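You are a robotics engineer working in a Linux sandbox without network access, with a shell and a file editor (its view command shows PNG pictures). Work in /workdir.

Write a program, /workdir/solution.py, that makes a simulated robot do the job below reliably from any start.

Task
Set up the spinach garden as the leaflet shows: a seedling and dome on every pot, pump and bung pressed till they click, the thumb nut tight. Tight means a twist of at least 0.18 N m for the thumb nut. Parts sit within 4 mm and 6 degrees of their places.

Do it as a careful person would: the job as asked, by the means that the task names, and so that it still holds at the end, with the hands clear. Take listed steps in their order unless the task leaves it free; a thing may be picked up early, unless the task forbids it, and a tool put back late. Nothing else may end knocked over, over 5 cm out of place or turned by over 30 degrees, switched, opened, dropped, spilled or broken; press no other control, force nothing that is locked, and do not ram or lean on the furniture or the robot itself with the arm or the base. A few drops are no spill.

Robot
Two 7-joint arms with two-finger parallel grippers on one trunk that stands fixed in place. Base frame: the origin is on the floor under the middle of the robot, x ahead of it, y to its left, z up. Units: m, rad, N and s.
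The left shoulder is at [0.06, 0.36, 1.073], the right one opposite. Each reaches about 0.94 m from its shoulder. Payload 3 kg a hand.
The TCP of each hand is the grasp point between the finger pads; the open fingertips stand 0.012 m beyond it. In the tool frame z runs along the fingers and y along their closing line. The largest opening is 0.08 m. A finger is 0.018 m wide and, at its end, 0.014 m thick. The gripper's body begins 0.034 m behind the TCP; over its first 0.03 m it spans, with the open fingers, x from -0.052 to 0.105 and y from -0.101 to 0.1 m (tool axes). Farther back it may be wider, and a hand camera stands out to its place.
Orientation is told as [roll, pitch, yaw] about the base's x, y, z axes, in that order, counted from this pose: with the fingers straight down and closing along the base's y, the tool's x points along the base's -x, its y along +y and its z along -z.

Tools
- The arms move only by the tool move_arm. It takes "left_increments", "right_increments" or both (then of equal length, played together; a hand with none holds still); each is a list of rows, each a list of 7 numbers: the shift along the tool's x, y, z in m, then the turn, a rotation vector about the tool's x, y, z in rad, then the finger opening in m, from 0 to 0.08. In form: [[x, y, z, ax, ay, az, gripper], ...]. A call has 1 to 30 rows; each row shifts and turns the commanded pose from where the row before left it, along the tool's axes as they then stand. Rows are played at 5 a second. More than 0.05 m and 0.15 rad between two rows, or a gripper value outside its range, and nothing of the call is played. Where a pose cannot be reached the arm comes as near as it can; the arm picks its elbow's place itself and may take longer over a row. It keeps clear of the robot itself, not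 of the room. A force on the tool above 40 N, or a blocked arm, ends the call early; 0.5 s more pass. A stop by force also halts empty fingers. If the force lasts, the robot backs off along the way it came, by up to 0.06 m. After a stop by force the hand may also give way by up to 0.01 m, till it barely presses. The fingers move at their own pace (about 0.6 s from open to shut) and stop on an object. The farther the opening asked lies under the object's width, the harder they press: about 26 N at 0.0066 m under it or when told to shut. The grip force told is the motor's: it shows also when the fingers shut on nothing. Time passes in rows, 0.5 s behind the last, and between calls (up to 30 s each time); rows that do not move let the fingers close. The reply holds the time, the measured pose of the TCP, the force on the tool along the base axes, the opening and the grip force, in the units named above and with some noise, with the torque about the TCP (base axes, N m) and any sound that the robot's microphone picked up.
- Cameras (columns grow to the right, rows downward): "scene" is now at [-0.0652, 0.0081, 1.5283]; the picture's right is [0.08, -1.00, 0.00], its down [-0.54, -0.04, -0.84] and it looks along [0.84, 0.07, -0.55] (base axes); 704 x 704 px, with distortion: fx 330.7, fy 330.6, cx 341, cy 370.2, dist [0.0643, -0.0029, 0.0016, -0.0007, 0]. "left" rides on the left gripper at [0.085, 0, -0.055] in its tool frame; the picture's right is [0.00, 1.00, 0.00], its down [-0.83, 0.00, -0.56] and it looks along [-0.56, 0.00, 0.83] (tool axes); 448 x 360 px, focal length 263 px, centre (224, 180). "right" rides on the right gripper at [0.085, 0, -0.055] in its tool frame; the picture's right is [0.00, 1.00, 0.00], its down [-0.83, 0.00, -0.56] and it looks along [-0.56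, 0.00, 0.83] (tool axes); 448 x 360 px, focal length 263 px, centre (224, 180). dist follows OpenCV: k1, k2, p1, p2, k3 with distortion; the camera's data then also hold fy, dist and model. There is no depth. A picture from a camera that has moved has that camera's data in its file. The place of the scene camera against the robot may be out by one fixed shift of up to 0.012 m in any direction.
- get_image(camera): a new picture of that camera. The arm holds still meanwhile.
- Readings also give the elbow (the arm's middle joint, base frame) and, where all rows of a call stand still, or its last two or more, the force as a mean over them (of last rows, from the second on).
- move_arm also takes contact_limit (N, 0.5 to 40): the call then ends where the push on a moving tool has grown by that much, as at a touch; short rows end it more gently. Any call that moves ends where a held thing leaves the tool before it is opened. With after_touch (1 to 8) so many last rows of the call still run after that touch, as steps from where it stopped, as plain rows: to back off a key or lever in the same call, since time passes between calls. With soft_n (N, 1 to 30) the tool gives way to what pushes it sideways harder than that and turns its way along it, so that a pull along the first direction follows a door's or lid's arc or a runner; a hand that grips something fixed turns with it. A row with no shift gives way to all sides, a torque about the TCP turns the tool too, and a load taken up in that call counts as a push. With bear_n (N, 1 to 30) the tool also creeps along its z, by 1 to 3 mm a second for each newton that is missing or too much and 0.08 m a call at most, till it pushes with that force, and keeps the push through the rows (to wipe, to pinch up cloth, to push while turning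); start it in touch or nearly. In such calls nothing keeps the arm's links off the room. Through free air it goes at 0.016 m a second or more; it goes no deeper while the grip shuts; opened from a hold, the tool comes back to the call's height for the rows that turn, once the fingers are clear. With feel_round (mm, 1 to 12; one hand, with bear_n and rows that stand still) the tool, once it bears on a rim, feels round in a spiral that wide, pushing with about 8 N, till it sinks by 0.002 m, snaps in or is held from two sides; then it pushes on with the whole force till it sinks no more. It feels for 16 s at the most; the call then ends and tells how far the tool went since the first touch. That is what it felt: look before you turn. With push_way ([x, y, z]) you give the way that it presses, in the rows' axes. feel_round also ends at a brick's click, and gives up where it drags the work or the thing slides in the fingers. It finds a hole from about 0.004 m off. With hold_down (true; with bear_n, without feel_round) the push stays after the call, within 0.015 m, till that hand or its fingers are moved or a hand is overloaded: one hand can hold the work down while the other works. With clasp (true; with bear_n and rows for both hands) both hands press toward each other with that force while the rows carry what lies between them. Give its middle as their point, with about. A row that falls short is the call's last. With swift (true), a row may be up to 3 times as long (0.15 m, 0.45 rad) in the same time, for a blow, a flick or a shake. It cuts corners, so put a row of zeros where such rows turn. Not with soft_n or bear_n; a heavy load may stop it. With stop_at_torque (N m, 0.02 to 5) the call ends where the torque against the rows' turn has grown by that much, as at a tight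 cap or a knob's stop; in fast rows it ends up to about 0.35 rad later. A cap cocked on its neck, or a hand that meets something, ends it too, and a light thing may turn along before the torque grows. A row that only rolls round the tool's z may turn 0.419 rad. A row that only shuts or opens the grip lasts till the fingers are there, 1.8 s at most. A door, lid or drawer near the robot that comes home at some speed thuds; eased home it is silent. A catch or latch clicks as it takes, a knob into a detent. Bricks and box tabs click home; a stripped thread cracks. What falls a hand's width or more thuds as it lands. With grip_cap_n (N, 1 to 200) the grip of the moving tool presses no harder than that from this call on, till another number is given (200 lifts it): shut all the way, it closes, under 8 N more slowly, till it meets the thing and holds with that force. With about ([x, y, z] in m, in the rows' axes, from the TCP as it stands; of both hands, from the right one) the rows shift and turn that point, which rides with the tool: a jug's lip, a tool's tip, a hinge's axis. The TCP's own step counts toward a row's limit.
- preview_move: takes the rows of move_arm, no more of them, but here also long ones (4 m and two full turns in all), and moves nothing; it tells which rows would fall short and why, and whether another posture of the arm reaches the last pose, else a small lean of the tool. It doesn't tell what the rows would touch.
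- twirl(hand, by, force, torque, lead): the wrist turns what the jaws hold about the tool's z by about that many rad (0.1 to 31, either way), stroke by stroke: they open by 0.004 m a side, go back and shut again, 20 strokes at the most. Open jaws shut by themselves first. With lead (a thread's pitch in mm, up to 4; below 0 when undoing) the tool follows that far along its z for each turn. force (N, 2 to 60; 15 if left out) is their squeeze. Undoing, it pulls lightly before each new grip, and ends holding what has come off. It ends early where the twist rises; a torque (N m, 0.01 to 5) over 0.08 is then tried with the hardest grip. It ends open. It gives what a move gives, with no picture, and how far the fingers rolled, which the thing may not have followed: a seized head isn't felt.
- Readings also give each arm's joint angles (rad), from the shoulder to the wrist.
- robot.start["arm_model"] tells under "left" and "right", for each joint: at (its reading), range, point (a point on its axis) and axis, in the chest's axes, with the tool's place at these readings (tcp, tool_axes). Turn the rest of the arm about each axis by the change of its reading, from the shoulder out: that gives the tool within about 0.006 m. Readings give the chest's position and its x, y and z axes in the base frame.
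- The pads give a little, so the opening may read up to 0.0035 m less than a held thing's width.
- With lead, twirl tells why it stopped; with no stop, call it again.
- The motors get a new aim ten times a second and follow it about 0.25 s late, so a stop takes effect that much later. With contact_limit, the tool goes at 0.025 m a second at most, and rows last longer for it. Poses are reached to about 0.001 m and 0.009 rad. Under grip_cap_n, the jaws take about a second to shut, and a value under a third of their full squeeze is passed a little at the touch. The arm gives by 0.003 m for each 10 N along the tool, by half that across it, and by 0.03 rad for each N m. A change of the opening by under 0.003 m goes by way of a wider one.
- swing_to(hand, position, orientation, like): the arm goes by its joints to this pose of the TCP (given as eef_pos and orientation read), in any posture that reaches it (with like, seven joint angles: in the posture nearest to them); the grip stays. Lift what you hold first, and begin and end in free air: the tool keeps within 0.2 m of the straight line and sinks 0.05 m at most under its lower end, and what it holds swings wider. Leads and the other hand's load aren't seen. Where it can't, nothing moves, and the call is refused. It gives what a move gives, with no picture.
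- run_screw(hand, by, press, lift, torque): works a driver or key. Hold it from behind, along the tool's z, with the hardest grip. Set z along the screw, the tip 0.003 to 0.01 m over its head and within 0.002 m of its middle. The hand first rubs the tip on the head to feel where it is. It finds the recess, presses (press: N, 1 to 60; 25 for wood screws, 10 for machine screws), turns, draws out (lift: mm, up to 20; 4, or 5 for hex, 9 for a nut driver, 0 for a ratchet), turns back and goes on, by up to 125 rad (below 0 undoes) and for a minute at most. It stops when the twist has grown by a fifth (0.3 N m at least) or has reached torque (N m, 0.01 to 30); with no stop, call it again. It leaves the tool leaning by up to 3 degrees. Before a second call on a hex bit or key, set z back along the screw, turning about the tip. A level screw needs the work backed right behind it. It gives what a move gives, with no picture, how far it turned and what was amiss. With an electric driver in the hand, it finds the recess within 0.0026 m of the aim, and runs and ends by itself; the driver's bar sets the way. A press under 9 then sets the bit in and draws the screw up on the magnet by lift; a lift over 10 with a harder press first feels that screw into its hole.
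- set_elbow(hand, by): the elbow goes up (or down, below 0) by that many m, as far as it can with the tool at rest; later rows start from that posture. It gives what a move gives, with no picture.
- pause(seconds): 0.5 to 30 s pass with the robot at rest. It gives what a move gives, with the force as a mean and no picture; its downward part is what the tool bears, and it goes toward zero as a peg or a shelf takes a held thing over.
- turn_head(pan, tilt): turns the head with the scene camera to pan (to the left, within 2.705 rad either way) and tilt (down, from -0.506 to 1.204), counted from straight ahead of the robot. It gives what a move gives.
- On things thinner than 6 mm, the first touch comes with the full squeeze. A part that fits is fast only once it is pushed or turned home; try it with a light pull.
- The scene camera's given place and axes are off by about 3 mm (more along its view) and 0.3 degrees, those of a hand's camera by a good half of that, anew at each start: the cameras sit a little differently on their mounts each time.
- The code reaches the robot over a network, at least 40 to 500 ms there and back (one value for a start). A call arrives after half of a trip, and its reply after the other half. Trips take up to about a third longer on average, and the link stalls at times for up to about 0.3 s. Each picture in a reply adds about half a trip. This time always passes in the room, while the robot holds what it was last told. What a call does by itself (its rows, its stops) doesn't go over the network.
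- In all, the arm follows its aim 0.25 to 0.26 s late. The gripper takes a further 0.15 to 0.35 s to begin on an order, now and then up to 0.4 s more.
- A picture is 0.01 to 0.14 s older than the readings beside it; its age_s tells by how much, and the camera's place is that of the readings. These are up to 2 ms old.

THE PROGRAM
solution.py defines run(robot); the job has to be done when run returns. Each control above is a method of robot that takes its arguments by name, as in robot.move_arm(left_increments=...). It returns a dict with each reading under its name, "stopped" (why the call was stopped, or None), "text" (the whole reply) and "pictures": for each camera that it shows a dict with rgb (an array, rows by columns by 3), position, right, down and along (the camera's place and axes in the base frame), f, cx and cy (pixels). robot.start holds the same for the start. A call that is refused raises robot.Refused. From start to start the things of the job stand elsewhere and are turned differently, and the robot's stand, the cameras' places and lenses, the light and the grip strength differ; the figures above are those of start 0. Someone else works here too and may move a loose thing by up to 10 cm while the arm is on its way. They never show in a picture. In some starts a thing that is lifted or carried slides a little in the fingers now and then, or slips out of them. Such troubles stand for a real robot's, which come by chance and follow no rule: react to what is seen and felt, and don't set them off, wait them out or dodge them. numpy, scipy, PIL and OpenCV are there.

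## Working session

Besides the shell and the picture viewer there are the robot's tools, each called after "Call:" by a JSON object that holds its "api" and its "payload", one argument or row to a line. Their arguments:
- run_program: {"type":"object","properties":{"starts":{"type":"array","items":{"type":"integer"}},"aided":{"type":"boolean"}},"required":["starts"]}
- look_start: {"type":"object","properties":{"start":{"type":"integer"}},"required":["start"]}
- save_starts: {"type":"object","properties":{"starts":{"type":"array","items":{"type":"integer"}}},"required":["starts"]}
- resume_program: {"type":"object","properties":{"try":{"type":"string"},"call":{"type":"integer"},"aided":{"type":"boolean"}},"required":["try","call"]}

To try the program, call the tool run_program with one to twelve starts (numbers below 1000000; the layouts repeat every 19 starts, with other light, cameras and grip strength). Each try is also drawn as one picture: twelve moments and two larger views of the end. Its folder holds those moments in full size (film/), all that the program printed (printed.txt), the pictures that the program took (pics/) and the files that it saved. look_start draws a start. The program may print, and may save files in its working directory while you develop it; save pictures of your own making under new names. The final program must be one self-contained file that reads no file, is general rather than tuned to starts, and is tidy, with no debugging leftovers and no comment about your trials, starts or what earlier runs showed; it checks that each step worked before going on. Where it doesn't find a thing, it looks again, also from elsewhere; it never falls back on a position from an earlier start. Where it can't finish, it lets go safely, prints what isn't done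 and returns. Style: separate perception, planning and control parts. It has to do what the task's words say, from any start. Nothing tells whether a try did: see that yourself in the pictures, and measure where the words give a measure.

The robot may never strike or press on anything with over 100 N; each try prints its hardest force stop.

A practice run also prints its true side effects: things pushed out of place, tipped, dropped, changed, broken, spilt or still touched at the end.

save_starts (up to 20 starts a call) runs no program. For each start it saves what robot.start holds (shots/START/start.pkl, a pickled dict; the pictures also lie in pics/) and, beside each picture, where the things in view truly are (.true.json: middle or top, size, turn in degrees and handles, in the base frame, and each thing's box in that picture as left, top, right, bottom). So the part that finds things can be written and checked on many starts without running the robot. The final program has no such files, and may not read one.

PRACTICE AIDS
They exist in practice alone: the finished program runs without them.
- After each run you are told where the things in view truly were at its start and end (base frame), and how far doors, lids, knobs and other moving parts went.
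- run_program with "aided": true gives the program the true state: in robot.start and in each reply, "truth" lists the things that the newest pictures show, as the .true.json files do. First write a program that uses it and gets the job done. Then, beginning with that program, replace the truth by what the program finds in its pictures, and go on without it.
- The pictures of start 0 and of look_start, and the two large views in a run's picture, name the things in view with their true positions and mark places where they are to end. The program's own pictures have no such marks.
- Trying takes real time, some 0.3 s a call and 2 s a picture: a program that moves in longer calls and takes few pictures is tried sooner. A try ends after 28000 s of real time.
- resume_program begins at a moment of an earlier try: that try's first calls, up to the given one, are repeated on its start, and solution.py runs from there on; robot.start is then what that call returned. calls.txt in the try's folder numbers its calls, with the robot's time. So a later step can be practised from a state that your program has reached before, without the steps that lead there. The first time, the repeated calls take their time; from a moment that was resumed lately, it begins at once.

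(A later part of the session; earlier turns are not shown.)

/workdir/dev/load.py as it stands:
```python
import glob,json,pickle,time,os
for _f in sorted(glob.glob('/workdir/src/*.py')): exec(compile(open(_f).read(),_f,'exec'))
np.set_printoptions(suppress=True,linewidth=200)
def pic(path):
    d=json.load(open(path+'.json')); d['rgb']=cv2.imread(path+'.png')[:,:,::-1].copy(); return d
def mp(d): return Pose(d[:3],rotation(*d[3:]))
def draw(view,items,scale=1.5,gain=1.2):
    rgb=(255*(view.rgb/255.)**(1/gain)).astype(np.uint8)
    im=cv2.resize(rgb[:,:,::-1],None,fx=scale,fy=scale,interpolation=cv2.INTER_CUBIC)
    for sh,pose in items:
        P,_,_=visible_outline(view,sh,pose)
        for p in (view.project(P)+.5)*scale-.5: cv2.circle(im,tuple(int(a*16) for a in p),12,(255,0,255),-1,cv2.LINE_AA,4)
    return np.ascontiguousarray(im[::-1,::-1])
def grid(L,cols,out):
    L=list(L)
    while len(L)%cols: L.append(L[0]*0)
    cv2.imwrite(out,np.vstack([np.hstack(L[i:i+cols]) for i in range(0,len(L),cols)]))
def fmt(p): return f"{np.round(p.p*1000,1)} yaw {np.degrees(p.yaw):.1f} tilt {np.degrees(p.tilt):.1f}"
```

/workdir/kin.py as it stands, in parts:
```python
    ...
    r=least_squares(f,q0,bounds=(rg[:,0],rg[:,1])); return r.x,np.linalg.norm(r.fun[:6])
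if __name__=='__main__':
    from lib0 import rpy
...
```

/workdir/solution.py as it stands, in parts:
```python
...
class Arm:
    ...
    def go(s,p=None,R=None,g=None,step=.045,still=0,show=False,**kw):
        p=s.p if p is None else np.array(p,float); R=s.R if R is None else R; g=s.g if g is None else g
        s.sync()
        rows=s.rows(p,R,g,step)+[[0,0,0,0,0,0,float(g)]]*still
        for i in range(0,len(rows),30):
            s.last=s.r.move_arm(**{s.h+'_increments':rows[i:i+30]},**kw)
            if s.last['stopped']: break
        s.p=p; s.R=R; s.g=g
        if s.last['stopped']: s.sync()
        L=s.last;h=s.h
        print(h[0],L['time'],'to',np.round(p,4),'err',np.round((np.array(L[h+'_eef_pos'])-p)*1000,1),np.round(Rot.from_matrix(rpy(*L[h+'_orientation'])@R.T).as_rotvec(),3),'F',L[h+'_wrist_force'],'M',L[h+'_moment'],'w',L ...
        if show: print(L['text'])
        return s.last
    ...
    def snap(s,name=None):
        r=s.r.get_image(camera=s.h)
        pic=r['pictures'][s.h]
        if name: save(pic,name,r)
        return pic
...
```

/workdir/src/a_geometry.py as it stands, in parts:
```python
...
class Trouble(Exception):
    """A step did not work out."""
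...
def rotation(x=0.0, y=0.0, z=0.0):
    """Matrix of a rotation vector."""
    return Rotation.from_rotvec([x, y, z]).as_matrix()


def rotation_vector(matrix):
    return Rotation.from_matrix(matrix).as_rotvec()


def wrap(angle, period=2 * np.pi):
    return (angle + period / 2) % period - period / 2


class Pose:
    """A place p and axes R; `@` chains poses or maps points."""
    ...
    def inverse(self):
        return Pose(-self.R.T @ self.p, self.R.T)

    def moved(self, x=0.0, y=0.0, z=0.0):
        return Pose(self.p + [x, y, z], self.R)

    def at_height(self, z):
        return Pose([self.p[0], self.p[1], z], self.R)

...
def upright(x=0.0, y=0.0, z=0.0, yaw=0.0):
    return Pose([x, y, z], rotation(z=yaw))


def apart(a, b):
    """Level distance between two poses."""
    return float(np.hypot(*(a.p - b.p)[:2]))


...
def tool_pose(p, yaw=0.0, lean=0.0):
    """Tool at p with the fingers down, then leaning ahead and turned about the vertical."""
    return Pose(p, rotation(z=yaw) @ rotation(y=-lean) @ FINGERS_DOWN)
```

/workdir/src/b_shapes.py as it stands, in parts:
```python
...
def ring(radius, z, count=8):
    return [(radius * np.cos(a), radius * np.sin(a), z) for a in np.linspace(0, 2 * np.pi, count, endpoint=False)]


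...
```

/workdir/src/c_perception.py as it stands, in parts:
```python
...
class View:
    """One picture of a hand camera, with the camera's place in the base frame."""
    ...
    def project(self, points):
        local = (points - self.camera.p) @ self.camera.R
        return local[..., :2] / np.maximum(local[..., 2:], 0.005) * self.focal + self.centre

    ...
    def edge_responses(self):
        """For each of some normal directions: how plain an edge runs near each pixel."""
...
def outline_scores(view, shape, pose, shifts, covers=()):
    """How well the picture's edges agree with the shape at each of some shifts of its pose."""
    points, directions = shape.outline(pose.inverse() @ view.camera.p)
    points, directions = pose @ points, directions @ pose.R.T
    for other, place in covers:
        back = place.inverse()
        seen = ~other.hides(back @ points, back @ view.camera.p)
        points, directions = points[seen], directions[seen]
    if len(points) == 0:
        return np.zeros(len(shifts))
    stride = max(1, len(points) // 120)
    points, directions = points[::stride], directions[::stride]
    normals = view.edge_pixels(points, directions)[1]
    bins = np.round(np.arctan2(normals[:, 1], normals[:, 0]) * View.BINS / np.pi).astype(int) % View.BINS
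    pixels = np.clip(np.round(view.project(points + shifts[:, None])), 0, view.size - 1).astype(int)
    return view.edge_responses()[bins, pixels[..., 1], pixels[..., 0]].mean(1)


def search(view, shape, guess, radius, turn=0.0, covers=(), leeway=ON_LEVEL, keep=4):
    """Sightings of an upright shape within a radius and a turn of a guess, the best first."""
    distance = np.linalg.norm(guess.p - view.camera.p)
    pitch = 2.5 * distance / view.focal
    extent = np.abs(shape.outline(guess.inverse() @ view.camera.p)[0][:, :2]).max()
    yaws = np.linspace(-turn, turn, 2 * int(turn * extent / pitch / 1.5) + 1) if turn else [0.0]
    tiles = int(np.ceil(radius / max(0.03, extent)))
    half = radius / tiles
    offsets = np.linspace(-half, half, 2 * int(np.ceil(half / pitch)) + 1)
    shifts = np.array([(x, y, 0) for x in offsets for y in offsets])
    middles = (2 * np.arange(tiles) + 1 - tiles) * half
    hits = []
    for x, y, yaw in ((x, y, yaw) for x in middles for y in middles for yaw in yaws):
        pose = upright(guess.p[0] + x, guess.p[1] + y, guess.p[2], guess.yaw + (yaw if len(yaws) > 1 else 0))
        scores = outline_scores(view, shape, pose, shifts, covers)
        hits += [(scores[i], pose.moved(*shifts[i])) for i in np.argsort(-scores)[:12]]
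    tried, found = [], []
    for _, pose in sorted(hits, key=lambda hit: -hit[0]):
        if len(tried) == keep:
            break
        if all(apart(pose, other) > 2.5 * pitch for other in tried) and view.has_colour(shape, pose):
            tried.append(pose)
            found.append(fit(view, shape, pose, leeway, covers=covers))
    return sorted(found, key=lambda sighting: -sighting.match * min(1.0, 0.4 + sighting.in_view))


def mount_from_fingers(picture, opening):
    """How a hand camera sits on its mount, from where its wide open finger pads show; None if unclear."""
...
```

View /workdir/tmp/a.png

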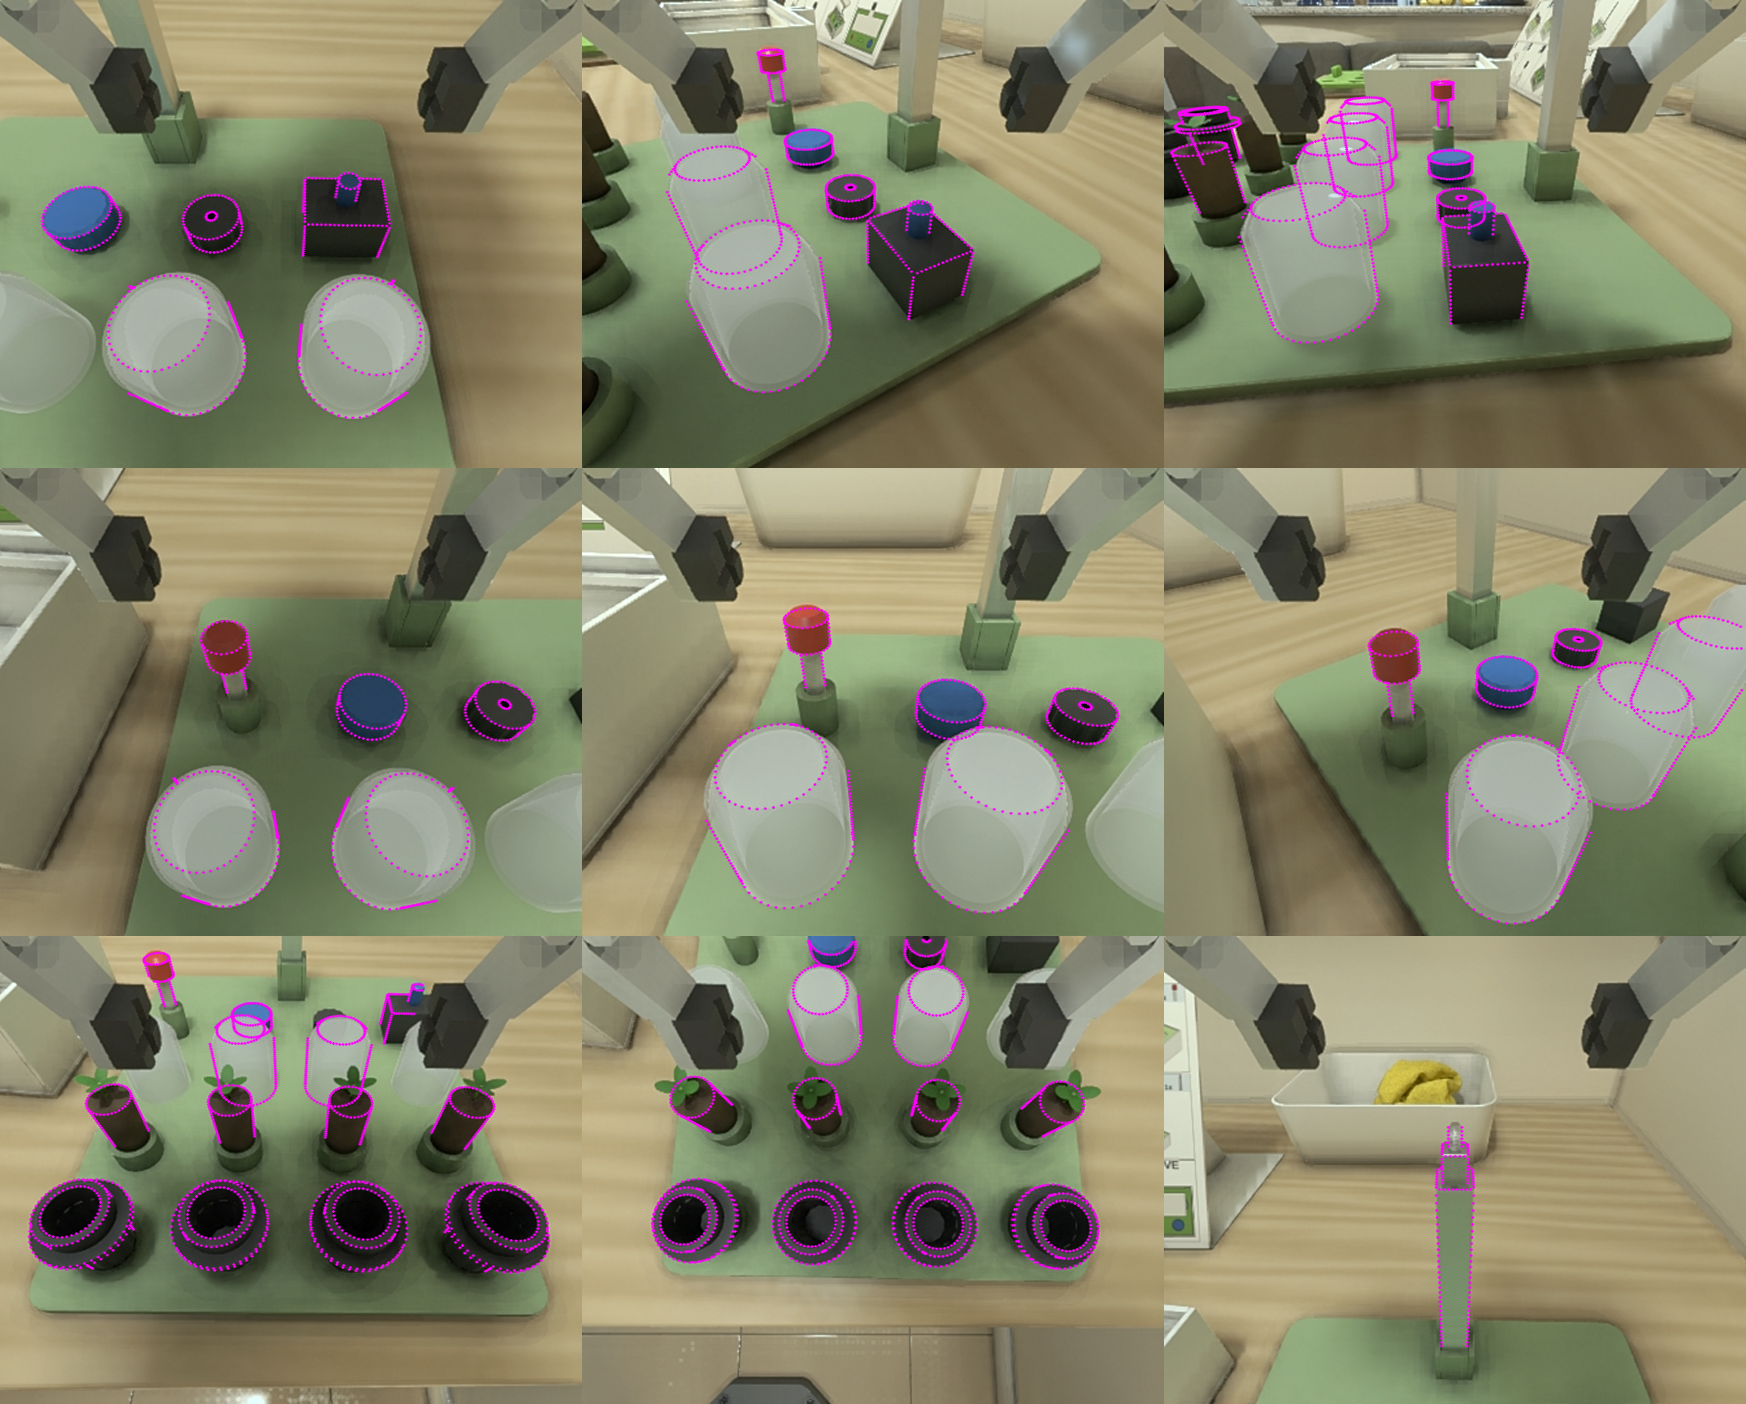

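```bash
cd /workdir && python3 - <<'E'
s=open('src/c_perception.py').read()
old=s[s.index("    pixels = np.clip(np.round(view.project(points + shifts[:, None]))"):s.index("def search(")]
new='''    local, steps = (np.float32(v @ view.camera.R).T for v in (points - view.camera.p, shifts))
    scale = np.float32(view.focal) / np.maximum(local[2] + steps[2][:, None], np.float32(0.005))
    column, row = (np.clip((local[k] + steps[k][:, None]) * scale + np.float32(view.centre[k] + 0.5),
                           0, int(view.size[k]) - 1).astype(np.int32) for k in (0, 1))
    return view.edge_responses()[bins, row, column].mean(1)


'''
s=s.replace(old,new)
open('src/c_perception.py','w').write(s)
E
cat > dev/t4.py <<'E'
from load import *
T=.74
for i in range(19):
    d=pickle.load(open(f'../shots/{i}/start.pkl','rb'))
    tr={}
    for c in ('scene','left','right'):
        for t in json.load(open(f'../shots/{i}/pics/000_{c}.true.json'))['things']: tr.setdefault(t['name'],t)
    V={h:View(d['pictures'][h],d[h+'_gripper_width'],mount_from_fingers(d['pictures'][h],d[h+'_gripper_width'])) for h in('left','right')}
    for h,sh,g,r,turn,nm in (('left',DECK,upright(.72,.3,T+DECK_LEVEL),.18,.35,'planting deck'),('left',TANK,upright(.8,0,T),.18,.6,'garden tank'),('right',TRAY,upright(.66,-.3,T+TRAY_LEVEL),.15,.3,'lamp post')):
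        t=time.time(); S=search(V[h],sh,g,r,turn)
        if not S: print(i,sh.name,'none'); continue
        s=S[0]; c=s.pose@{'planting deck':(0,0,0),'garden tank':(.015,0,0),'lamp post':(.2704,0,0)}[nm]
        print(i,sh.name,round(time.time()-t,1),np.round((c-tr[nm]['centre'])[:2]*1000,1) if nm in tr else None,[(round(s.match,2),round(s.in_view,2)) for s in S[:3]])
E
cd dev && python3 t4.py
```

```text
0 deck 0.4 [-0.8  0.3] [(1.0, 1.0), (0.61, 1.0), (0.6, 1.0)]
0 tank 0.7 [-2.1 -0. ] [(0.82, 0.85), (0.55, 0.71), (0.55, 0.86)]
0 tray 1.5 [-1.  -0.5] [(0.84, 1.0), (0.84, 1.0), (0.78, 1.0)]
1 deck 0.4 [0.5 0.3] [(1.0, 1.0), (0.59, 0.98), (0.58, 1.0)]
1 tank 0.8 [1.3 0.1] [(0.85, 0.93), (0.57, 0.93), (0.41, 1.0)]
1 tray 1.3 [0.4 0. ] [(0.87, 1.0), (0.74, 1.0), (0.57, 1.0)]
2 deck 0.4 [0.8 0.9] [(0.99, 0.93), (0.75, 0.7), (0.6, 1.0)]
2 tank 0.9 [1.1 0.3] [(0.75, 0.84), (0.71, 0.84), (0.42, 0.86)]
2 tray 1.4 [-0.9 -1.9] [(0.86, 0.97), (0.86, 0.97), (0.55, 1.0)]
3 deck 0.3 [ 1.2 -0.6] [(1.0, 1.0), (0.71, 0.82), (0.63, 1.0)]
3 tank 0.7 [ 1.6 -0.9] [(0.9, 0.93), (0.7, 0.97), (0.45, 0.94)]
3 tray 1.2 [1.5 0.4] [(0.81, 1.0), (0.81, 1.0), (0.79, 1.0)]
4 deck 0.3 [ 0.9 -0.2] [(1.0, 1.0), (0.62, 1.0), (0.61, 0.94)]
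4 tank 0.7 [ 0.9 -1.2] [(0.89, 0.94), (0.5, 0.95), (0.46, 0.99)]
4 tray 1.6 [-0.2 -0.1] [(0.9, 1.0), (0.6, 1.0), (0.59, 1.0)]
5 deck 0.4 [0.6 1.1] [(0.94, 0.93), (0.74, 0.7), (0.58, 1.0)]
5 tank 0.9 [0.7 1.1] [(0.89, 0.95), (0.63, 0.83), (0.44, 0.97)]
5 tray 1.4 [0.7 1. ] [(0.85, 1.0), (0.85, 1.0), (0.85, 1.0)]
6 deck 0.4 [-1.3 -0.2] [(1.0, 0.95), (0.75, 0.77), (0.57, 1.0)]
6 tank 0.8 [-1.1 -0.6] [(0.89, 0.88), (0.51, 0.74), (0.4, 0.92)]
6 tray 1.3 [-1.2  0.4] [(0.89, 1.0), (0.89, 1.0), (0.87, 1.0)]
7 deck 0.4 [-0.8  0.1] [(1.0, 0.9), (0.75, 0.69), (0.57, 1.0)]
7 tank 0.8 [-1.9 -0.8] [(0.8, 0.83), (0.57, 0.84), (0.51, 0.77)]
7 tray 1.2 [-1.3  1. ] [(0.84, 1.0), (0.77, 1.0), (0.63, 1.0)]
8 deck 0.3 [0.1 1. ] [(1.0, 1.0), (0.56, 1.0), (0.55, 1.0)]
8 tank 0.7 [-1.   1.3] [(0.56, 0.77), (0.45, 0.89), (0.43, 0.86)]
8 tray 1.3 [-0.  -0.6] [(0.89, 1.0), (0.87, 1.0), (0.71, 1.0)]
9 deck 0.5 [-1.1  0.7] [(0.96, 0.76), (0.74, 0.59), (0.6, 0.95)]
9 tank 1.0 [-0.9  1.5] [(0.92, 0.91), (0.59, 0.91), (0.45, 0.91)]
9 tray 1.6 [ 0.3 -1. ] [(0.88, 0.96), (0.88, 0.96), (0.54, 0.96)]
10 deck 0.5 [0.4 0.4] [(0.95, 0.96), (0.7, 0.77), (0.58, 1.0)]
10 tank 0.9 [0.4 0.1] [(0.9, 0.68), (0.58, 0.69), (0.49, 0.73)]
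10 tray 1.4 [ 0.4 -0.2] [(0.85, 0.92), (0.85, 0.92), (0.85, 0.92)]
11 deck 0.4 [-1.1  0.9] [(0.95, 1.0), (0.57, 0.93), (0.49, 1.0)]
11 tank 0.8 [-0.   1.4] [(0.8, 1.0), (0.57, 0.98), (0.41, 0.95)]
11 tray 1.2 [0.4 1.5] [(0.8, 1.0), (0.8, 1.0), (0.76, 1.0)]
12 deck 0.3 [-0.4  0.7] [(1.0, 0.99), (0.67, 0.82), (0.6, 1.0)]
12 tank 0.8 [-0.   0.4] [(0.91, 0.88), (0.57, 0.87), (0.45, 0.93)]
12 tray 1.4 [-1.2 -1.4] [(0.9, 1.0), (0.9, 1.0), (0.79, 1.0)]
13 deck 0.4 [0.4 0.4] [(0.94, 0.96), (0.68, 0.76), (0.56, 1.0)]
13 tank 0.9 [-0.6 -0.7] [(0.85, 1.0), (0.38, 1.0), (0.37, 1.0)]
13 tray 1.5 [0.8 0.7] [(0.89, 1.0), (0.89, 1.0), (0.84, 1.0)]
14 deck 0.4 [-0.6  0.2] [(1.0, 0.99), (0.69, 0.82), (0.6, 1.0)]
14 tank 0.8 [0.5 0.4] [(0.8, 0.72), (0.62, 0.74), (0.59, 0.79)]
14 tray 1.5 [-0.1  0.5] [(0.86, 1.0), (0.84, 1.0), (0.55, 1.0)]
15 deck 0.3 [1.4 0.4] [(1.0, 1.0), (0.62, 1.0), (0.59, 0.99)]
15 tank 0.7 [ 1.2 -1. ] [(0.69, 0.89), (0.54, 0.92), (0.51, 0.89)]
15 tray 1.5 [-0.6 -1.6] [(0.91, 0.97), (0.91, 0.97), (0.91, 0.97)]
16 deck 0.5 [0.2 0. ] [(0.99, 0.63), (0.98, 0.63), (0.65, 0.76)]
16 tank 1.1 [ 0.5 -1.1] [(0.93, 0.88), (0.57, 0.88), (0.45, 0.94)]
16 tray 1.5 [ 0.9 -0.1] [(0.84, 0.98), (0.84, 0.98), (0.84, 0.98)]
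17 deck 0.4 [0.7 1.2] [(0.98, 1.0), (0.56, 1.0), (0.54, 1.0)]
17 tank 0.8 [-0.2  2.4] [(0.7, 0.95), (0.49, 0.84), (0.45, 1.0)]
17 tray 1.3 [ 0.4 -1.1] [(0.85, 0.99), (0.84, 0.99), (0.83, 0.99)]
18 deck 0.4 [-0.4 -0.1] [(1.0, 1.0), (0.61, 0.95), (0.59, 1.0)]
18 tank 0.8 [-0.4 -0.6] [(0.92, 1.0), (0.71, 1.0), (0.6, 1.0)]
18 tray 1.4 [-0.6 -0.6] [(0.87, 1.0), (0.53, 1.0), (0.52, 1.0)]
```

```bash
cd /workdir && cat > src/d_planning.py <<'E'
# =============================================================================
# Planning
# =============================================================================

TABLE = 0.74
SHOULDERS = {"left": np.array([0.06, 0.36, 1.073]), "right": np.array([0.06, -0.36, 1.073])}
EASY_STRETCH = 0.70
CARRY_HEIGHT = 0.18     # of the TCP over the table: a held part then passes over all but the post
TIP = 12 * MM           # from the TCP to the fingertips


def stretch(side, tool):
    """How far the wrist is from the shoulder when the tool has this pose."""
    to_shoulder = SHOULDERS[side] - tool @ (0, 0, -0.207)
    across = to_shoulder - (to_shoulder @ tool.R[:, 2]) * tool.R[:, 2]
    return float(np.linalg.norm(to_shoulder - 0.088 * across / np.linalg.norm(across)))


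def lean_to_reach(side, point, yaw, least=0.0, most=0.5):
    """The smallest lean ahead with which the arm reaches a point at ease."""
    for lean in np.arange(least, most, 0.025):
        if stretch(side, tool_pose(point, yaw, lean)) <= EASY_STRETCH:
            return float(lean)
    return most


def viewpoint(side, target, distance, yaw=0.0, lean=0.0):
    """Tool pose from which the hand camera has a point in its middle; leaning more if reach asks for it."""
    while True:
        camera = tool_pose((0, 0, 0), yaw, lean) @ CAMERA
        tool = tool_pose(np.asarray(target) - distance * camera.R[:, 2] - camera.p, yaw, lean)
        if yaw != 0 or lean > 0.5 or stretch(side, tool) <= EASY_STRETCH:
            return tool
        lean += 0.05


class Handling:
    """How a kind of part is held and set in. Lengths are given in mm.

    point: where the TCP goes, in the part's frame; width: the part's width there;
    yaw, lean: of the tool against the part; top: height that open fingers must clear;
    entry: how far over its seat the part first meets the rim of its place;
    play: how far off it may be there and still go in.
    """

    def __init__(self, side, point, width, yaw, lean, top, entry, play):
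        self.side, self.yaw, self.lean = side, yaw, lean
        self.point = np.array(point) * MM
        self.width, self.top, self.entry, self.play = width * MM, top * MM, entry * MM, play * MM
        self.opening = self.width + 14 * MM

    def grasp(self, part):
        """Tool pose that takes hold of the part where it stands."""
        point, yaw = part @ self.point, part.yaw + self.yaw
        lean = lean_to_reach(self.side, point, yaw, self.lean, 0.45) if self.yaw == 0 else 0.0
        return tool_pose(point, yaw, lean)


HANDLING = {
    PUMP: Handling("right", (0, 0, 42.5), 9.8, QUARTER, 0, 44, 8, 1.2),
    DECK: Handling("left", (*DECK_HANDLE, 22), 11.4, -QUARTER, 0, 28, 8, 1.0),
    BUNG: Handling("right", (0, 0, 22), 33.4, 0, 0.15, 19, 8, 0.6),
    STICK: Handling("right", (0, 0, 64.5), 18.4, 0, 0.15, 66, 50.5, 0.8),
    POT: Handling("right", (0, 0, 48), 34.4, QUARTER, 0, 45, 32, 2.0),
    SEEDLING: Handling("right", (0, 0, 55.5), 24, QUARTER, 0, 70, 42, 2.0),
    DOME: Handling("right", (0, 0, 40), 44.2, QUARTER, 0, 50, 19, 2.0),
    POST: Handling("right", (0, 0, 170), 17.5, 0, 0.3, 205, 56, 0.6),
    LAMP: Handling("left", (46, 0, 16), 32.1, 0, 0.1, 18, 16.5, 0.5),
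    NUT: Handling("right", (0, 0, 17), 28.8, 0, 0, 16, 10, 0.6),
}

# Heights of the seats in the tank's frame, in mm.
PUMP_SEAT, DECK_SEAT, POST_SEAT = 8.5, 68, 20
BUNG_SEAT, STICK_SEAT, POT_SEAT = RIM_HEIGHT - 7.8, RIM_HEIGHT - 50.5, RIM_HEIGHT - 32.2
SEEDLING_SEAT, DOME_SEAT, LAMP_SEAT = POT_SEAT + 3, POT_SEAT + 35.1, POST_SEAT + 175.4


class Step:
    """One part of the leaflet: its shape, which one of its kind, and its seat in the tank's frame."""

    def __init__(self, shape, place, height, number=0):
        self.shape, self.number, self.handling = shape, number, HANDLING[shape]
        self.seat = upright(place[0] * MM, place[1] * MM, height * MM)
        self.name = shape.name + (f" {number + 1}" if len(TRAY_PLACES.get(shape, ())) > 1 else "")


def leaflet_steps():
    steps = [Step(PUMP, CRADLE, PUMP_SEAT), Step(DECK, (0, 0), DECK_SEAT),
             Step(BUNG, BUNG_HOLE, BUNG_SEAT), Step(STICK, STICK_HOLE, STICK_SEAT)]
    for shape, height in ((POT, POT_SEAT), (SEEDLING, SEEDLING_SEAT), (DOME, DOME_SEAT)):
        steps += [Step(shape, hole, height, number) for number, hole in enumerate(POT_HOLES)]
    return steps + [Step(POST, SOCKET, POST_SEAT), Step(LAMP, (SOCKET[0] - LAMP_HOLE[0], 0), LAMP_SEAT),
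                    Step(NUT, SOCKET, LAMP_SEAT + 18)]


def work_place(tray, deck):
    """Where the tank is worked on: square, between tray and mat, and within reach of both hands."""
    tray_edge, mat_edge = (tray @ (0.03, 0.137, 0))[1], (deck @ (-0.05, -0.135, 0))[1]
    y = min((tray_edge + mat_edge) / 2, tray_edge + 0.150)
    return upright(tray.p[0] + 0.03, y, tray.p[2] - TRAY_LEVEL, (tray.yaw + deck.yaw) / 4)


def spiral(pitch, count):
    """Level offsets round a middle, ring by ring."""
    rings = [[(0.0, 0.0)]] + [[(k * pitch * np.cos(a), k * pitch * np.sin(a))
                               for a in np.linspace(0, 2 * np.pi, 6 * k, endpoint=False)] for k in (1, 2, 3)]
    return [offset for offsets in rings for offset in offsets][:count]


E
cat > src/e_arm.py <<'E'
# =============================================================================
# Control: one arm
# =============================================================================

def rows_between(start, goal, opening, step):
    """Rows of move_arm for a straight way from one tool pose to another."""
    shift, turn = goal.p - start.p, rotation_vector(start.R.T @ goal.R)
    count = int(max(1, np.ceil(np.linalg.norm(shift) / step), np.ceil(np.linalg.norm(turn) / 0.14)))
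    return [[*map(float, (start.R @ rotation(*(turn * k / count))).T @ shift / count),
             *map(float, turn / count), float(opening)] for k in range(count)]


class Arm:
    """An arm with its gripper and its hand camera."""

    def __init__(self, robot, side):
        self.robot, self.side = robot, side
        self.opening = WIDE_OPEN
        self.mount = Pose()
        self.clicks = 0
        self.note(robot.start)

    def note(self, reply):
        def read(name):
            return reply[f"{self.side}_{name}"]

        self.pose = Pose(read("eef_pos"), Rotation.from_euler("xyz", read("orientation")).as_matrix() @ FINGERS_DOWN)
        self.width, self.force = read("gripper_width"), np.array(reply.get(f"{self.side}_mean force", read("wrist_force")))
        self.stopped, self.text = reply.get("stopped"), reply.get("text", "")
        self.clicks += "click" in self.text

    def play(self, rows, **options):
        for first in range(0, len(rows), 30):
            self.note(self.robot.move_arm(**{f"{self.side}_increments": rows[first:first + 30]}, **options))
            if self.stopped:
                break

    def still(self, count):
        return [[0.0] * 6 + [float(self.opening)]] * count

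    def rows_through(self, goals, step):
        starts = [self.pose, *goals]
        return [row for start, goal in zip(starts, goals) for row in rows_between(start, goal, self.opening, step)]

    def move(self, *goals, opening=None, step=0.04):
        """Goes through free air by way of the given poses."""
        if opening is not None:
            self.opening = min(opening, WIDE_OPEN)
        self.play(self.rows_through(goals, step))
        if self.stopped or np.linalg.norm(self.pose.p - goals[-1].p) > 0.008:
            raise Trouble(f"the {self.side} arm did not get where it was sent ({self.stopped or 'out of reach'})")

    def settle(self, goal, point, tolerance):
        """Goes to a pose near by, and corrects till a point of the tool is within a level tolerance."""
        self.move(goal, step=0.02)
        for _ in range(5):
            if np.hypot(*(self.pose @ point - goal @ point)[:2]) <= tolerance:
                break
            self.move(goal)

    def descend(self, *legs, limit=3.0):
        """Goes straight down leg by leg, each a height and a row length; True if it touched something."""
        at, rows = self.pose, []
        for height, step in legs:
            if height < at.p[2]:
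                rows += rows_between(at, at.at_height(height), self.opening, step)
                at = at.at_height(height)
        self.stopped = None
        self.play(rows, contact_limit=limit)
        return bool(self.stopped)

    def bear(self, force, rows=6, **options):
        """Pushes straight down with a force."""
        self.play(self.still(rows), bear_n=force, push_way=[float(v) for v in -self.pose.R[2]], **options)

    def set_fingers(self, opening, **options):
        self.opening = min(opening, WIDE_OPEN)
        self.play(self.still(1), **options)

    def look(self):
        return View(self.robot.get_image(camera=self.side)["pictures"][self.side], self.width, self.mount)


E
cat > src/f_job.py <<'E'
# =============================================================================
# Control: the job
# =============================================================================

class Job:
    """What is known of the table, and the steps of the work."""

    def __init__(self, robot):
        self.robot = robot
        self.arms = {side: Arm(robot, side) for side in SHOULDERS}
        self.tank = self.tray = self.deck = self.lamp = None
        self.fitted = []
        self.grip = None

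    def survey(self):
        views = {}
        for side, arm in self.arms.items():
            picture = self.robot.start["pictures"][side]
            arm.mount = mount_from_fingers(picture, arm.width)
            views[side] = View(picture, arm.width, arm.mount)
        self.deck = search(views["left"], DECK, upright(0.72, 0.3, TABLE + DECK_LEVEL), 0.18, 0.35)[0].pose
        self.tank = search(views["left"], TANK, upright(0.8, 0, TABLE), 0.18, 0.6)[0].pose
        self.tray = search(views["right"], TRAY, upright(0.66, -0.3, TABLE + TRAY_LEVEL), 0.15, 0.3)[0].pose
        self.lamp = (self.deck @ upright(0.152, 0)).at_height(TABLE + LAMP_LEVEL)

    def covers(self):
        return [(step.shape, self.tank @ pose) for step, pose in self.fitted if step.shape is not DECK]

    def has(self, shape):
        return any(step.shape is shape for step, _ in self.fitted)

    def locate(self, view, shape, guess, covers=()):
        for radius, turn in ((0.006, 0.03), (0.11, 0.4)):
            found = search(view, shape, guess, radius, 0 if shape.is_round else turn, covers)
            if found and found[0].match > 0.6:
                return found[0].pose
        raise Trouble(f"the {shape.name} is not to be seen")

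    def update_tank(self, view, covers=()):
        before = self.tank
        self.tank = self.locate(view, GARDEN if self.has(DECK) else TANK, self.tank, self.covers() + list(covers))
        return apart(before, self.tank)

    def pull_tank(self):
        arm, goal = self.arms["left"], work_place(self.tray, self.deck)

        def hook(tank, x, z, lean):
            return tool_pose(tank @ (x, 0, z), tank.yaw, lean)

        for _ in range(4):
            lean = lean_to_reach("left", self.tank @ (-0.04, 0, 0.07), self.tank.yaw)
            arm.move(hook(self.tank, -0.04, 0.125, lean), opening=WIDE_OPEN)
            if self.update_tank(arm.look()) < 0.005:
                break
        arm.move(hook(self.tank, -0.04, 0.095, lean))
        if arm.descend((self.tank.p[2] + 0.068, 0.004)):
            raise Trouble("the fingers met something over the tank")
        way = [upright(*(self.tank.p + share * (goal.p - self.tank.p)), self.tank.yaw + turn * wrap(goal.yaw - self.tank.yaw))
               for share, turn in ((0, 0), (0.5, 0.8), (1, 1))]
        arm.move(*[hook(tank, -0.054, 0.068, lean) for tank in way], step=0.012)
        arm.move(hook(goal, -0.04, 0.068, lean), hook(goal, -0.04, 0.125, lean), viewpoint("left", goal @ (0, 0, 0.076), 0.24))
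        self.tank = goal
        self.update_tank(arm.look())
        arm.move(tool_pose((self.deck.p[0] - 0.05, self.deck.p[1], TABLE + 0.22), -QUARTER))

    def source(self, step):
        if step.shape in TRAY_PLACES:
            return self.tray @ upright(*np.array(TRAY_PLACES[step.shape][step.number]) * MM)
        return self.deck if step.shape is DECK else self.lamp

    def travel(self, arm, goal, opening=None):
        """Goes up, across and down to a pose, keeping to the front of the tray, away from the post."""
        height = max(TABLE + CARRY_HEIGHT, min(arm.pose.p[2], goal.p[2]))
        start, end = (pose.at_height(max(height, pose.p[2])) for pose in (arm.pose, goal))
        way = [start, end, goal]
        if arm.side == "right" and not self.has(POST) and apart(start, end) > 0.03:
            lanes = []
            for pose in (start, end):
                x, y, _ = self.tray.inverse() @ pose.p
                lanes.append(Pose(self.tray @ (min(x, 0.125), y, pose.p[2] - self.tray.p[2]), pose.R))
            way[1:1] = lanes
        arm.move(*way, opening=opening)

    def pick(self, step):
        how, shape = step.handling, step.shape
        arm, part = self.arms[how.side], self.source(step)
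        for _ in range(3):
            hover = how.grasp(part).at_height(part.p[2] + how.top + TIP + 0.02)
            self.travel(arm, hover, WIDE_OPEN if shape in (DECK, LAMP) else how.opening)
            before, part = part, self.locate(arm.look(), shape, part)
            if apart(before, part) < 0.01:
                break
        grasp = how.grasp(part)
        arm.opening = how.opening
        arm.settle(grasp.at_height(part.p[2] + how.top + TIP + 0.004), (0, 0, 0), 0.7 * MM)
        if arm.descend((grasp.p[2], 0.004)):
            raise Trouble(f"the fingers met something at the {step.name}")
        arm.set_fingers(0.0)
        if not -4.5 * MM < arm.width - how.width < 2 * MM:
            raise Trouble(f"the {step.name} is not in the fingers")
        self.grip = arm.pose.inverse() @ part
        self.check_grip(arm.look(), step)
        arm.move(arm.pose.moved(z=0.04), step=0.01)

    def check_grip(self, view, step):
        leeway = np.array([0.004, 0.001, 0.004, 0.02, 0.1, 0.05])
        seen = fit(view, step.shape, view.tool @ self.grip, leeway, view.tool)
        self.grip = view.tool.inverse() @ seen.pose
        return seen.pose

    def aligned(self, step, seat, height):
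        """Tool pose that holds the part a height over its seat."""
        return seat.moved(z=height) @ self.grip.inverse()

    def place(self, step):
        how = step.handling
        arm = self.arms[how.side]
        self.travel(arm, self.aligned(step, self.tank @ step.seat, how.entry + 0.02))
        view = arm.look()
        held = self.check_grip(view, step)
        if step.shape not in (DECK, LAMP):
            self.update_tank(view, [(step.shape, held)])
        seat = self.tank @ step.seat
        for x, y in spiral(how.play, 7):
            goal = self.aligned(step, seat.moved(x, y), how.entry + 0.004)
            arm.settle(goal, self.grip.p, max(0.35 * MM, 0.5 * how.play))
            floor = goal.p[2] - how.entry - 0.004
            arm.descend((floor + how.entry - 0.004, MM), (floor + 0.004, 3 * MM), (floor - 0.005, MM))
            gap = arm.pose.p[2] - floor
            print("gap", step.name, round(gap * 1000, 1))
            if gap < how.entry - 2.5 * MM:
                break
            arm.move(arm.pose.moved(z=0.006))
        if step.shape in (PUMP, BUNG):
            arm.bear(25, 10)
            print("gap", step.name, round((arm.pose.p[2] - floor) * 1000, 1))
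        self.check_grip(arm.look(), step)
        arm.set_fingers(how.opening)
        arm.move(arm.pose.at_height(seat.p[2] + how.top + TIP + 0.03), step=0.02)
        view = arm.look()
        seen = fit(view, step.shape, seat, ANY_WAY, covers=self.covers())
        print("seen", step.name, np.round((seen.pose.p - seat.p) * 1000, 1), round(np.degrees(seen.pose.tilt), 1), round(seen.match, 2))
        self.fitted.append((step, step.seat))
        if how.side == "left":
            self.travel(arm, tool_pose((self.deck.p[0] - 0.05, self.deck.p[1], TABLE + 0.22)))
        elif step.shape in (PUMP, POST):
            self.travel(arm, tool_pose((self.tray.p[0], self.tray.p[1], TABLE + 0.25)))

    def work(self):
        self.survey()
        self.pull_tank()
        for step in leaflet_steps():
            self.pick(step)
            self.place(step)


def run(robot):
    Job(robot).work()
E
cat > dev/hooks.py <<'E'

# ============================ DEV HOOKS (never in the final file) ============================
import json as _json, time as _time, pickle as _pickle, traceback as _tb
np.set_printoptions(suppress=True, linewidth=200)
_S = dict(calls=0, views=0, robot=None)
def _fmt(p): return f"{np.round(p.p*1000,1)} y{np.degrees(p.yaw):.1f} t{np.degrees(p.tilt):.1f}"
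class _Robot:
    def __init__(s, r): s._r = r; s.start = r.start; s.Refused = r.Refused
    def __getattr__(s, n):
        f = getattr(s._r, n)
        def g(**k):
            r = f(**k); _S['calls'] += 1
            if n == 'get_image':
                _S['pic'] = r['pictures'][k['camera']]; _S['cam'] = k['camera']; return r
            h = k.get('hand') or ('left' if 'left_increments' in k else 'right')
            o = {a: (np.round(b, 2).tolist() if a == 'push_way' else b) for a, b in k.items() if 'incr' not in a and a != 'hand'}
            nrows = len(k.get(h + '_increments', []))
            extra = [l for l in r['text'].split('\n') if not l.startswith(('time:', 'left_', 'right_', 'chest', 'head', 'left joints', 'right joints')) and l.strip()]
            print(f"  #{_S['calls']} t{r['time']} {h[0]} {n if n!='move_arm' else nrows} {o or ''} p{np.round(np.array(r[h+'_eef_pos'])*1000,1).tolist()} o{r[h+'_orientation']} F{r.get(h+'_mean force', r[h+'_wrist_force'])} M{r[h+'_moment']} w{r[h+'_gripper_width']*1000:.1f}/{r[h+'_gripper_force']} ey{r[h+'_elbow'][1]:.2f}", extra or '')
            return r
        return g
_look = Arm.look
def _look2(self):
    v = _look(self); v.tag = f"v{_S['calls']:03d}{self.side[0]}"; v.items = {}
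    d = {k: (x.tolist() if hasattr(x, 'tolist') else x) for k, x in _S['pic'].items() if k != 'rgb'}
    d.update(opening=self.width, mount=[self.mount.p.tolist(), self.mount.R.tolist()], reading=[self.pose.p.tolist(), self.pose.R.tolist()], fits=[])
    v.meta = d
    cv2.imwrite(v.tag + '.png', v.rgb[:, :, ::-1]); _json.dump(d, open(v.tag + '.json', 'w'))
    print(f"  #{_S['calls']} look {v.tag} tool-reading {np.round((v.tool.p-self.pose.p)*1000,2)} {np.round(rotation_vector(v.tool.R@self.pose.R.T)*1000,1)}")
    return v
Arm.look = _look2
def _log(kind, view, shape, guess, s):
    print(f"    {kind} {shape.name}: {_fmt(s.pose)} d{np.round((s.pose.p-guess.p)*1000,1)} m{s.match:.2f} v{s.in_view:.2f}")
    if hasattr(view, 'meta'):
        view.meta['fits'].append([shape.name, s.pose.p.tolist(), s.pose.R.tolist(), s.match, kind, guess.p.tolist(), guess.R.tolist()])
        _json.dump(view.meta, open(view.tag + '.json', 'w'))
_fit, _search = fit, search
def fit(view, shape, pose, *a, **k):
    s = _fit(view, shape, pose, *a, **k)
    if not _S.get('in'): _log('fit', view, shape, pose, s)
    return s
def search(view, shape, guess, radius, *a, **k):
    _S['in'] = True; t = _time.process_time()
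    try: S = _search(view, shape, guess, radius, *a, **k)
    finally: _S['in'] = False
    if S: _log(f'search r{radius*1000:.0f} {_time.process_time()-t:.1f}s', view, shape, guess, S[0])
    else: print('    search', shape.name, radius, 'nothing')
    return S
def _enc(o):
    if isinstance(o, Pose): return {'P': [o.p.tolist(), o.R.tolist()]}
    if isinstance(o, Step): return {'S': o.name}
    if isinstance(o, Shape): return {'H': o.name}
    if isinstance(o, (list, tuple)): return [_enc(x) for x in o]
    if isinstance(o, dict): return {'D': [[_enc(k), _enc(v)] for k, v in o.items()]}
    if isinstance(o, (np.floating, np.bool_)): return o.item()
    return o
def _dec(o, steps):
    if isinstance(o, list): return [_dec(x, steps) for x in o]
    if isinstance(o, dict):
        if 'P' in o: return Pose(o['P'][0], np.array(o['P'][1]))
        if 'S' in o: return next(s for s in steps if s.name == o['S'])
        if 'H' in o: return next(s.shape for s in steps if s.shape.name == o['H'])
        return {_dec(k, steps): _dec(v, steps) for k, v in o['D']}
    return o
def _save(job, name):
    st = {k: _enc(v) for k, v in vars(job).items() if k not in ('robot', 'arms', 'steps')}
    st['arms'] = {h: [_enc(a.mount), a.opening] for h, a in job.arms.items()}; st['calls'] = _S['calls']
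    _json.dump(st, open(f"state_{name.replace(' ', '')}.json", 'w')); print(f"== {name} (after call {_S['calls']})")
def _restore(job, st, steps):
    for k, v in st.items():
        if k == 'arms':
            for h, (m, o) in v.items(): job.arms[h].mount = _dec(m, steps); job.arms[h].opening = o
        elif k == 'calls': _S['calls'] = v
        else: setattr(job, k, _dec(v, steps))
E
cat > dev/run0.py <<'E'
def run(robot):
    job = Job(_Robot(robot)); steps = leaflet_steps()
    try:
        if STATE: _restore(job, STATE, steps)
        else:
            job.survey(); job.pull_tank()
        for step in steps[len(job.fitted):]:
            _save(job, step.name)
            if step.name == STOP: break
            job.pick(step); job.place(step)
    except Exception: print(_tb.format_exc())
E
cat > build.py <<'E'
"""build.py [dev [runner=run0] [state=runs/..json] [stop=name]]"""
import glob,sys,json
src=''.join(open(f).read().rstrip('\n')+'\n\n\n' for f in sorted(glob.glob('/workdir/src/*.py'))).rstrip('\n')+'\n'
if 'dev' in sys.argv:
    a=dict(x.split('=') for x in sys.argv[2:])
    st=json.load(open(a['state'])) if 'state' in a else None
    src+=open('/workdir/dev/hooks.py').read()+f"STATE={st!r}\nSTOP={a.get('stop')!r}\n"+open(f"/workdir/dev/{a.get('runner','run0')}.py").read()
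    if st: print('resume at call',st['calls'])
compile(src,'solution.py','exec'); open('/workdir/solution.py','w').write(src); print(len(src.split('\n')),'lines')
E
cat > dev/show.py <<'E'
# show.py rundir cols scale tags...  -> tmp/a.png with the logged fits drawn
from load import *
import sys
run=sys.argv[1]; cols=int(sys.argv[2]); sc=float(sys.argv[3]); L=[]
SH={v.name:v for v in list(globals().values()) if isinstance(v,Shape)}
def loadv(f):
    d=pic(f); return d,View(d,d['opening'],Pose(d['mount'][0],np.array(d['mount'][1])))
if __name__=='__main__':
  fs=sorted(glob.glob(f'/workdir/runs/{run}*/v*.json'))
  for f in fs:
    n=int(os.path.basename(f)[1:-6]); ok=not sys.argv[4:]
    for a in sys.argv[4:]:
        lo,_,hi=a.partition('-'); ok|=int(lo)<=n<=int(hi or lo)
    if not ok: continue
    d,v=loadv(f[:-5]); last={}
    for x in d['fits']: last[x[0]]=x
    im=draw(v,[(SH[x[0]],Pose(x[1],np.array(x[2]))) for x in last.values() if x[0] in SH and not os.environ.get('RAW')],sc)
    cv2.putText(im,os.path.basename(f)[:-5],(3,12),0,.45,(0,255,255),1); L.append(im)
  grid(L,cols,'/workdir/tmp/a.png')
E
python3 build.py dev "stop=pot 2"
```

```text
944 lines
```

Call:
{"api": "run_program", "payload": {
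  "starts": [0]
}}

```text
start 0: the program ran to its end; ended at 29 s after 12 calls; force stops 0; side effects: gd pump is still touched; picture: runs/005_start0/film.png
truly, at the start (base frame, m): garden tank middle [0.835, 0.024, 0.778], turned -96.0 degrees; planting deck middle [0.667, 0.342, 0.77], turned -95.0 degrees; net pot middle [0.609, -0.169, 0.77], turned -91.0 degrees; spinach seedling middle [0.676, -0.17, 0.781], turned -91.0 degrees; seedling dome middle [0.744, -0.171, 0.773], turned -91.0 degrees; net pot middle [0.608, -0.236, 0.77], turned -91.0 degrees; spinach seedling middle [0.675, -0.238, 0.781], turned -91.0 degrees; seedling dome middle [0.743, -0.239, 0.773], turned -91.0 degrees; net pot middle [0.606, -0.304, 0.77], turned -91.0 degrees; spinach seedling middle [0.673, -0.306, 0.781], turned -91.0 degrees; seedling dome middle [0.741, -0.307, 0.773], turned -91.0 degrees; net pot middle [0.605, -0.372, 0.77], turned -91.0 degrees; spinach seedling middle [0.672, -0.374, 0.781], turned -91.0 degrees; seedling dome middle [0.74, -0.375, 0.773], turned -91.0 degrees; level stick middle [0.812, -0.172, 0.781], turned -91.0 degrees; lamp post middle [0.877, -0.275, 0.85], turned -91.0 degrees
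truly, at the end (base frame, m): garden tank middle [0.653, 0.02, 0.778], turned -91.0 degrees; planting deck middle [0.667, 0.342, 0.77], turned -95.0 degrees; net pot middle [0.609, -0.169, 0.77], turned -91.0 degrees; spinach seedling middle [0.676, -0.17, 0.781], turned -91.0 degrees; seedling dome middle [0.744, -0.171, 0.773], turned -91.0 degrees; net pot middle [0.608, -0.236, 0.77], turned -91.0 degrees; spinach seedling middle [0.675, -0.238, 0.781], turned -91.0 degrees; seedling dome middle [0.743, -0.239, 0.773], turned -91.0 degrees; net pot middle [0.606, -0.304, 0.77], turned -91.0 degrees; spinach seedling middle [0.673, -0.306, 0.781], turned -91.0 degrees; seedling dome middle [0.741, -0.307, 0.773], turned -91.0 degrees; net pot middle [0.605, -0.372, 0.77], turned -91.0 degrees; spinach seedling middle [0.672, -0.374, 0.781], turned -91.0 degrees; seedling dome middle [0.74, -0.375, 0.773], turned -91.0 degrees; level stick middle [0.812, -0.172, 0.781], turned -91.0 degrees; lamp post middle [0.877, -0.275, 0.85], turned -91.0 degrees
    search r180 0.4s deck: [666.2 342.3 756. ] y-4.6 t0.0 d[-53.8  42.3  -0. ] m1.00 v1.00
    search r180 0.7s tank: [818.   25.6 740. ] y-6.2 t0.0 d[18.  25.6 -0. ] m0.83 v0.85
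    search r150 1.5s tray: [ 605.7 -270.8  748. ] y-1.0 t0.0 d[-54.3  29.2  -0. ] m0.84 v1.00
  #1 t5.5 l 10  p[778.2, 29.5, 865.4] o[0.0, -0.024, -0.11] F[0.5, -0.3, 0.1] M[0.01, 0.04, -0.03] w80.0/0.0 ey0.24 
  #2 look v002l tool-reading [ 0.66  0.49 -0.72] [-0.3 -1.4 -1.3]
    search r6 0.1s tank: [819.2  25.4 740. ] y-6.3 t0.0 d[ 1.2 -0.2 -0. ] m0.91 v0.71
  #3 t7.3 l 1  p[779.9, 29.8, 834.3] o[0.0, -0.026, -0.11] F[-0.5, -0.7, -0.2] M[-0.02, -0.05, -0.04] w80.0/0.1 ey0.24 
  #4 t9.6 l 7 {'contact_limit': 3.0} p[779.6, 29.9, 808.7] o[0.0, -0.026, -0.11] F[-0.4, -0.1, -0.1] M[-0.01, 0.01, 0.04] w80.0/0.1 ey0.23 
  #5 t14.2 l 18  p[583.5, 18.1, 809.2] o[-0.004, -0.032, -0.019] F[5.3, 0.5, 1.4] M[-0.07, 0.01, 0.03] w80.0/0.1 ey0.24 
  #6 t16.3 l 6  p[584.6, 15.5, 956.9] o[0.005, 0.007, -0.005] F[0.0, 0.4, 0.3] M[0.01, 0.02, 0.0] w80.0/0.1 ey0.27 
  #7 look v007l tool-reading [-0.03 -0.64 -0.4 ] [-1.3  2.4 -1.4]
    search r6 0.1s tank: [637.3  19.6 740. ] y-1.1 t0.0 d[ 1.6  3.9 -0. ] m0.87 v1.00
  #8 t20.1 l 12  p[616.3, 340.9, 959.7] o[-0.002, -0.004, -1.579] F[0.3, -0.1, 0.6] M[0.02, -0.01, 0.03] w80.0/0.0 ey0.36 
== pump (after call 8)
  #9 t25.4 r 19  p[808.2, -376.6, 823.7] o[0.002, -0.002, 1.553] F[-0.3, -0.8, -0.2] M[-0.01, 0.01, -0.03] w23.9/0.1 ey-0.38 
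  #10 look v010r tool-reading [-0.31  0.09 -1.05] [-0.2  0.5 -0.2]
    search r6 0.1s pump: [ 808.4 -375.4  748. ] y-1.0 t0.0 d[ 1.3  0.9 -0. ] m0.84 v1.00
  #11 t27.0 r 1  p[807.9, -375.1, 808.5] o[0.002, -0.002, 1.553] F[-0.2, 0.1, 0.0] M[0.01, -0.03, -0.01] w23.9/0.1 ey-0.38 
  #12 t29.2 r 5 {'contact_limit': 3.0} p[807.6, -375.3, 790.4] o[0.002, -0.002, 1.553] F[-0.4, -0.2, 0.5] M[-0.03, 0.01, 0.02] w23.9/0.0 ey-0.38 ["stopped in row 5 (right hand): the force on the tool changed by as much as was asked; the commanded pose now lies on the row's line, as far along as the tool got"]
Traceback (most recent call last):
  File "solution.py", line 942, in run
    job.pick(step); job.place(step)
    ~~~~~~~~^^^^^^
  File "solution.py", line 795, in pick
    raise Trouble(f"the fingers met something at the {step.name}")
<run_path>.Trouble: the fingers met something at the pump
```

```bash
cd /workdir && cat > dev/run_settle.py <<'E'
def run(robot):
    r=_Robot(robot); a=Arm(r,'right')
    def err(g): print('      ERR',np.round((a.pose.p-g.p)*1000,1),np.round(rotation_vector(a.pose.R@g.R.T)*1000,1))
    cmd=a.pose
    import io,contextlib
    def q(f,*x,**k):
        with contextlib.redirect_stdout(io.StringIO()): return f(*x,**k)
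    for g in (tool_pose((.62,-.1,.95),QUARTER),tool_pose((.62,-.1,.92),QUARTER),tool_pose((.621,-.1,.92),QUARTER),tool_pose((.66,.0,.92),0,.15),tool_pose((.66,.0,.90),0,.15),tool_pose((.66,.001,.90),0,.15)):
        print('move'); q(a.play,rows_between(cmd,g,.08,.04)); cmd=g; err(g)
        for k in range(4): a.note(q(r.pause,seconds=.5)); err(g)
        print('still'); 
        for k in range(3): q(a.play,a.still(3)); err(g)
        a.note(q(r.pause,seconds=3)); err(g)
E
python3 build.py dev runner=run_settle
```

```text
946 lines
```

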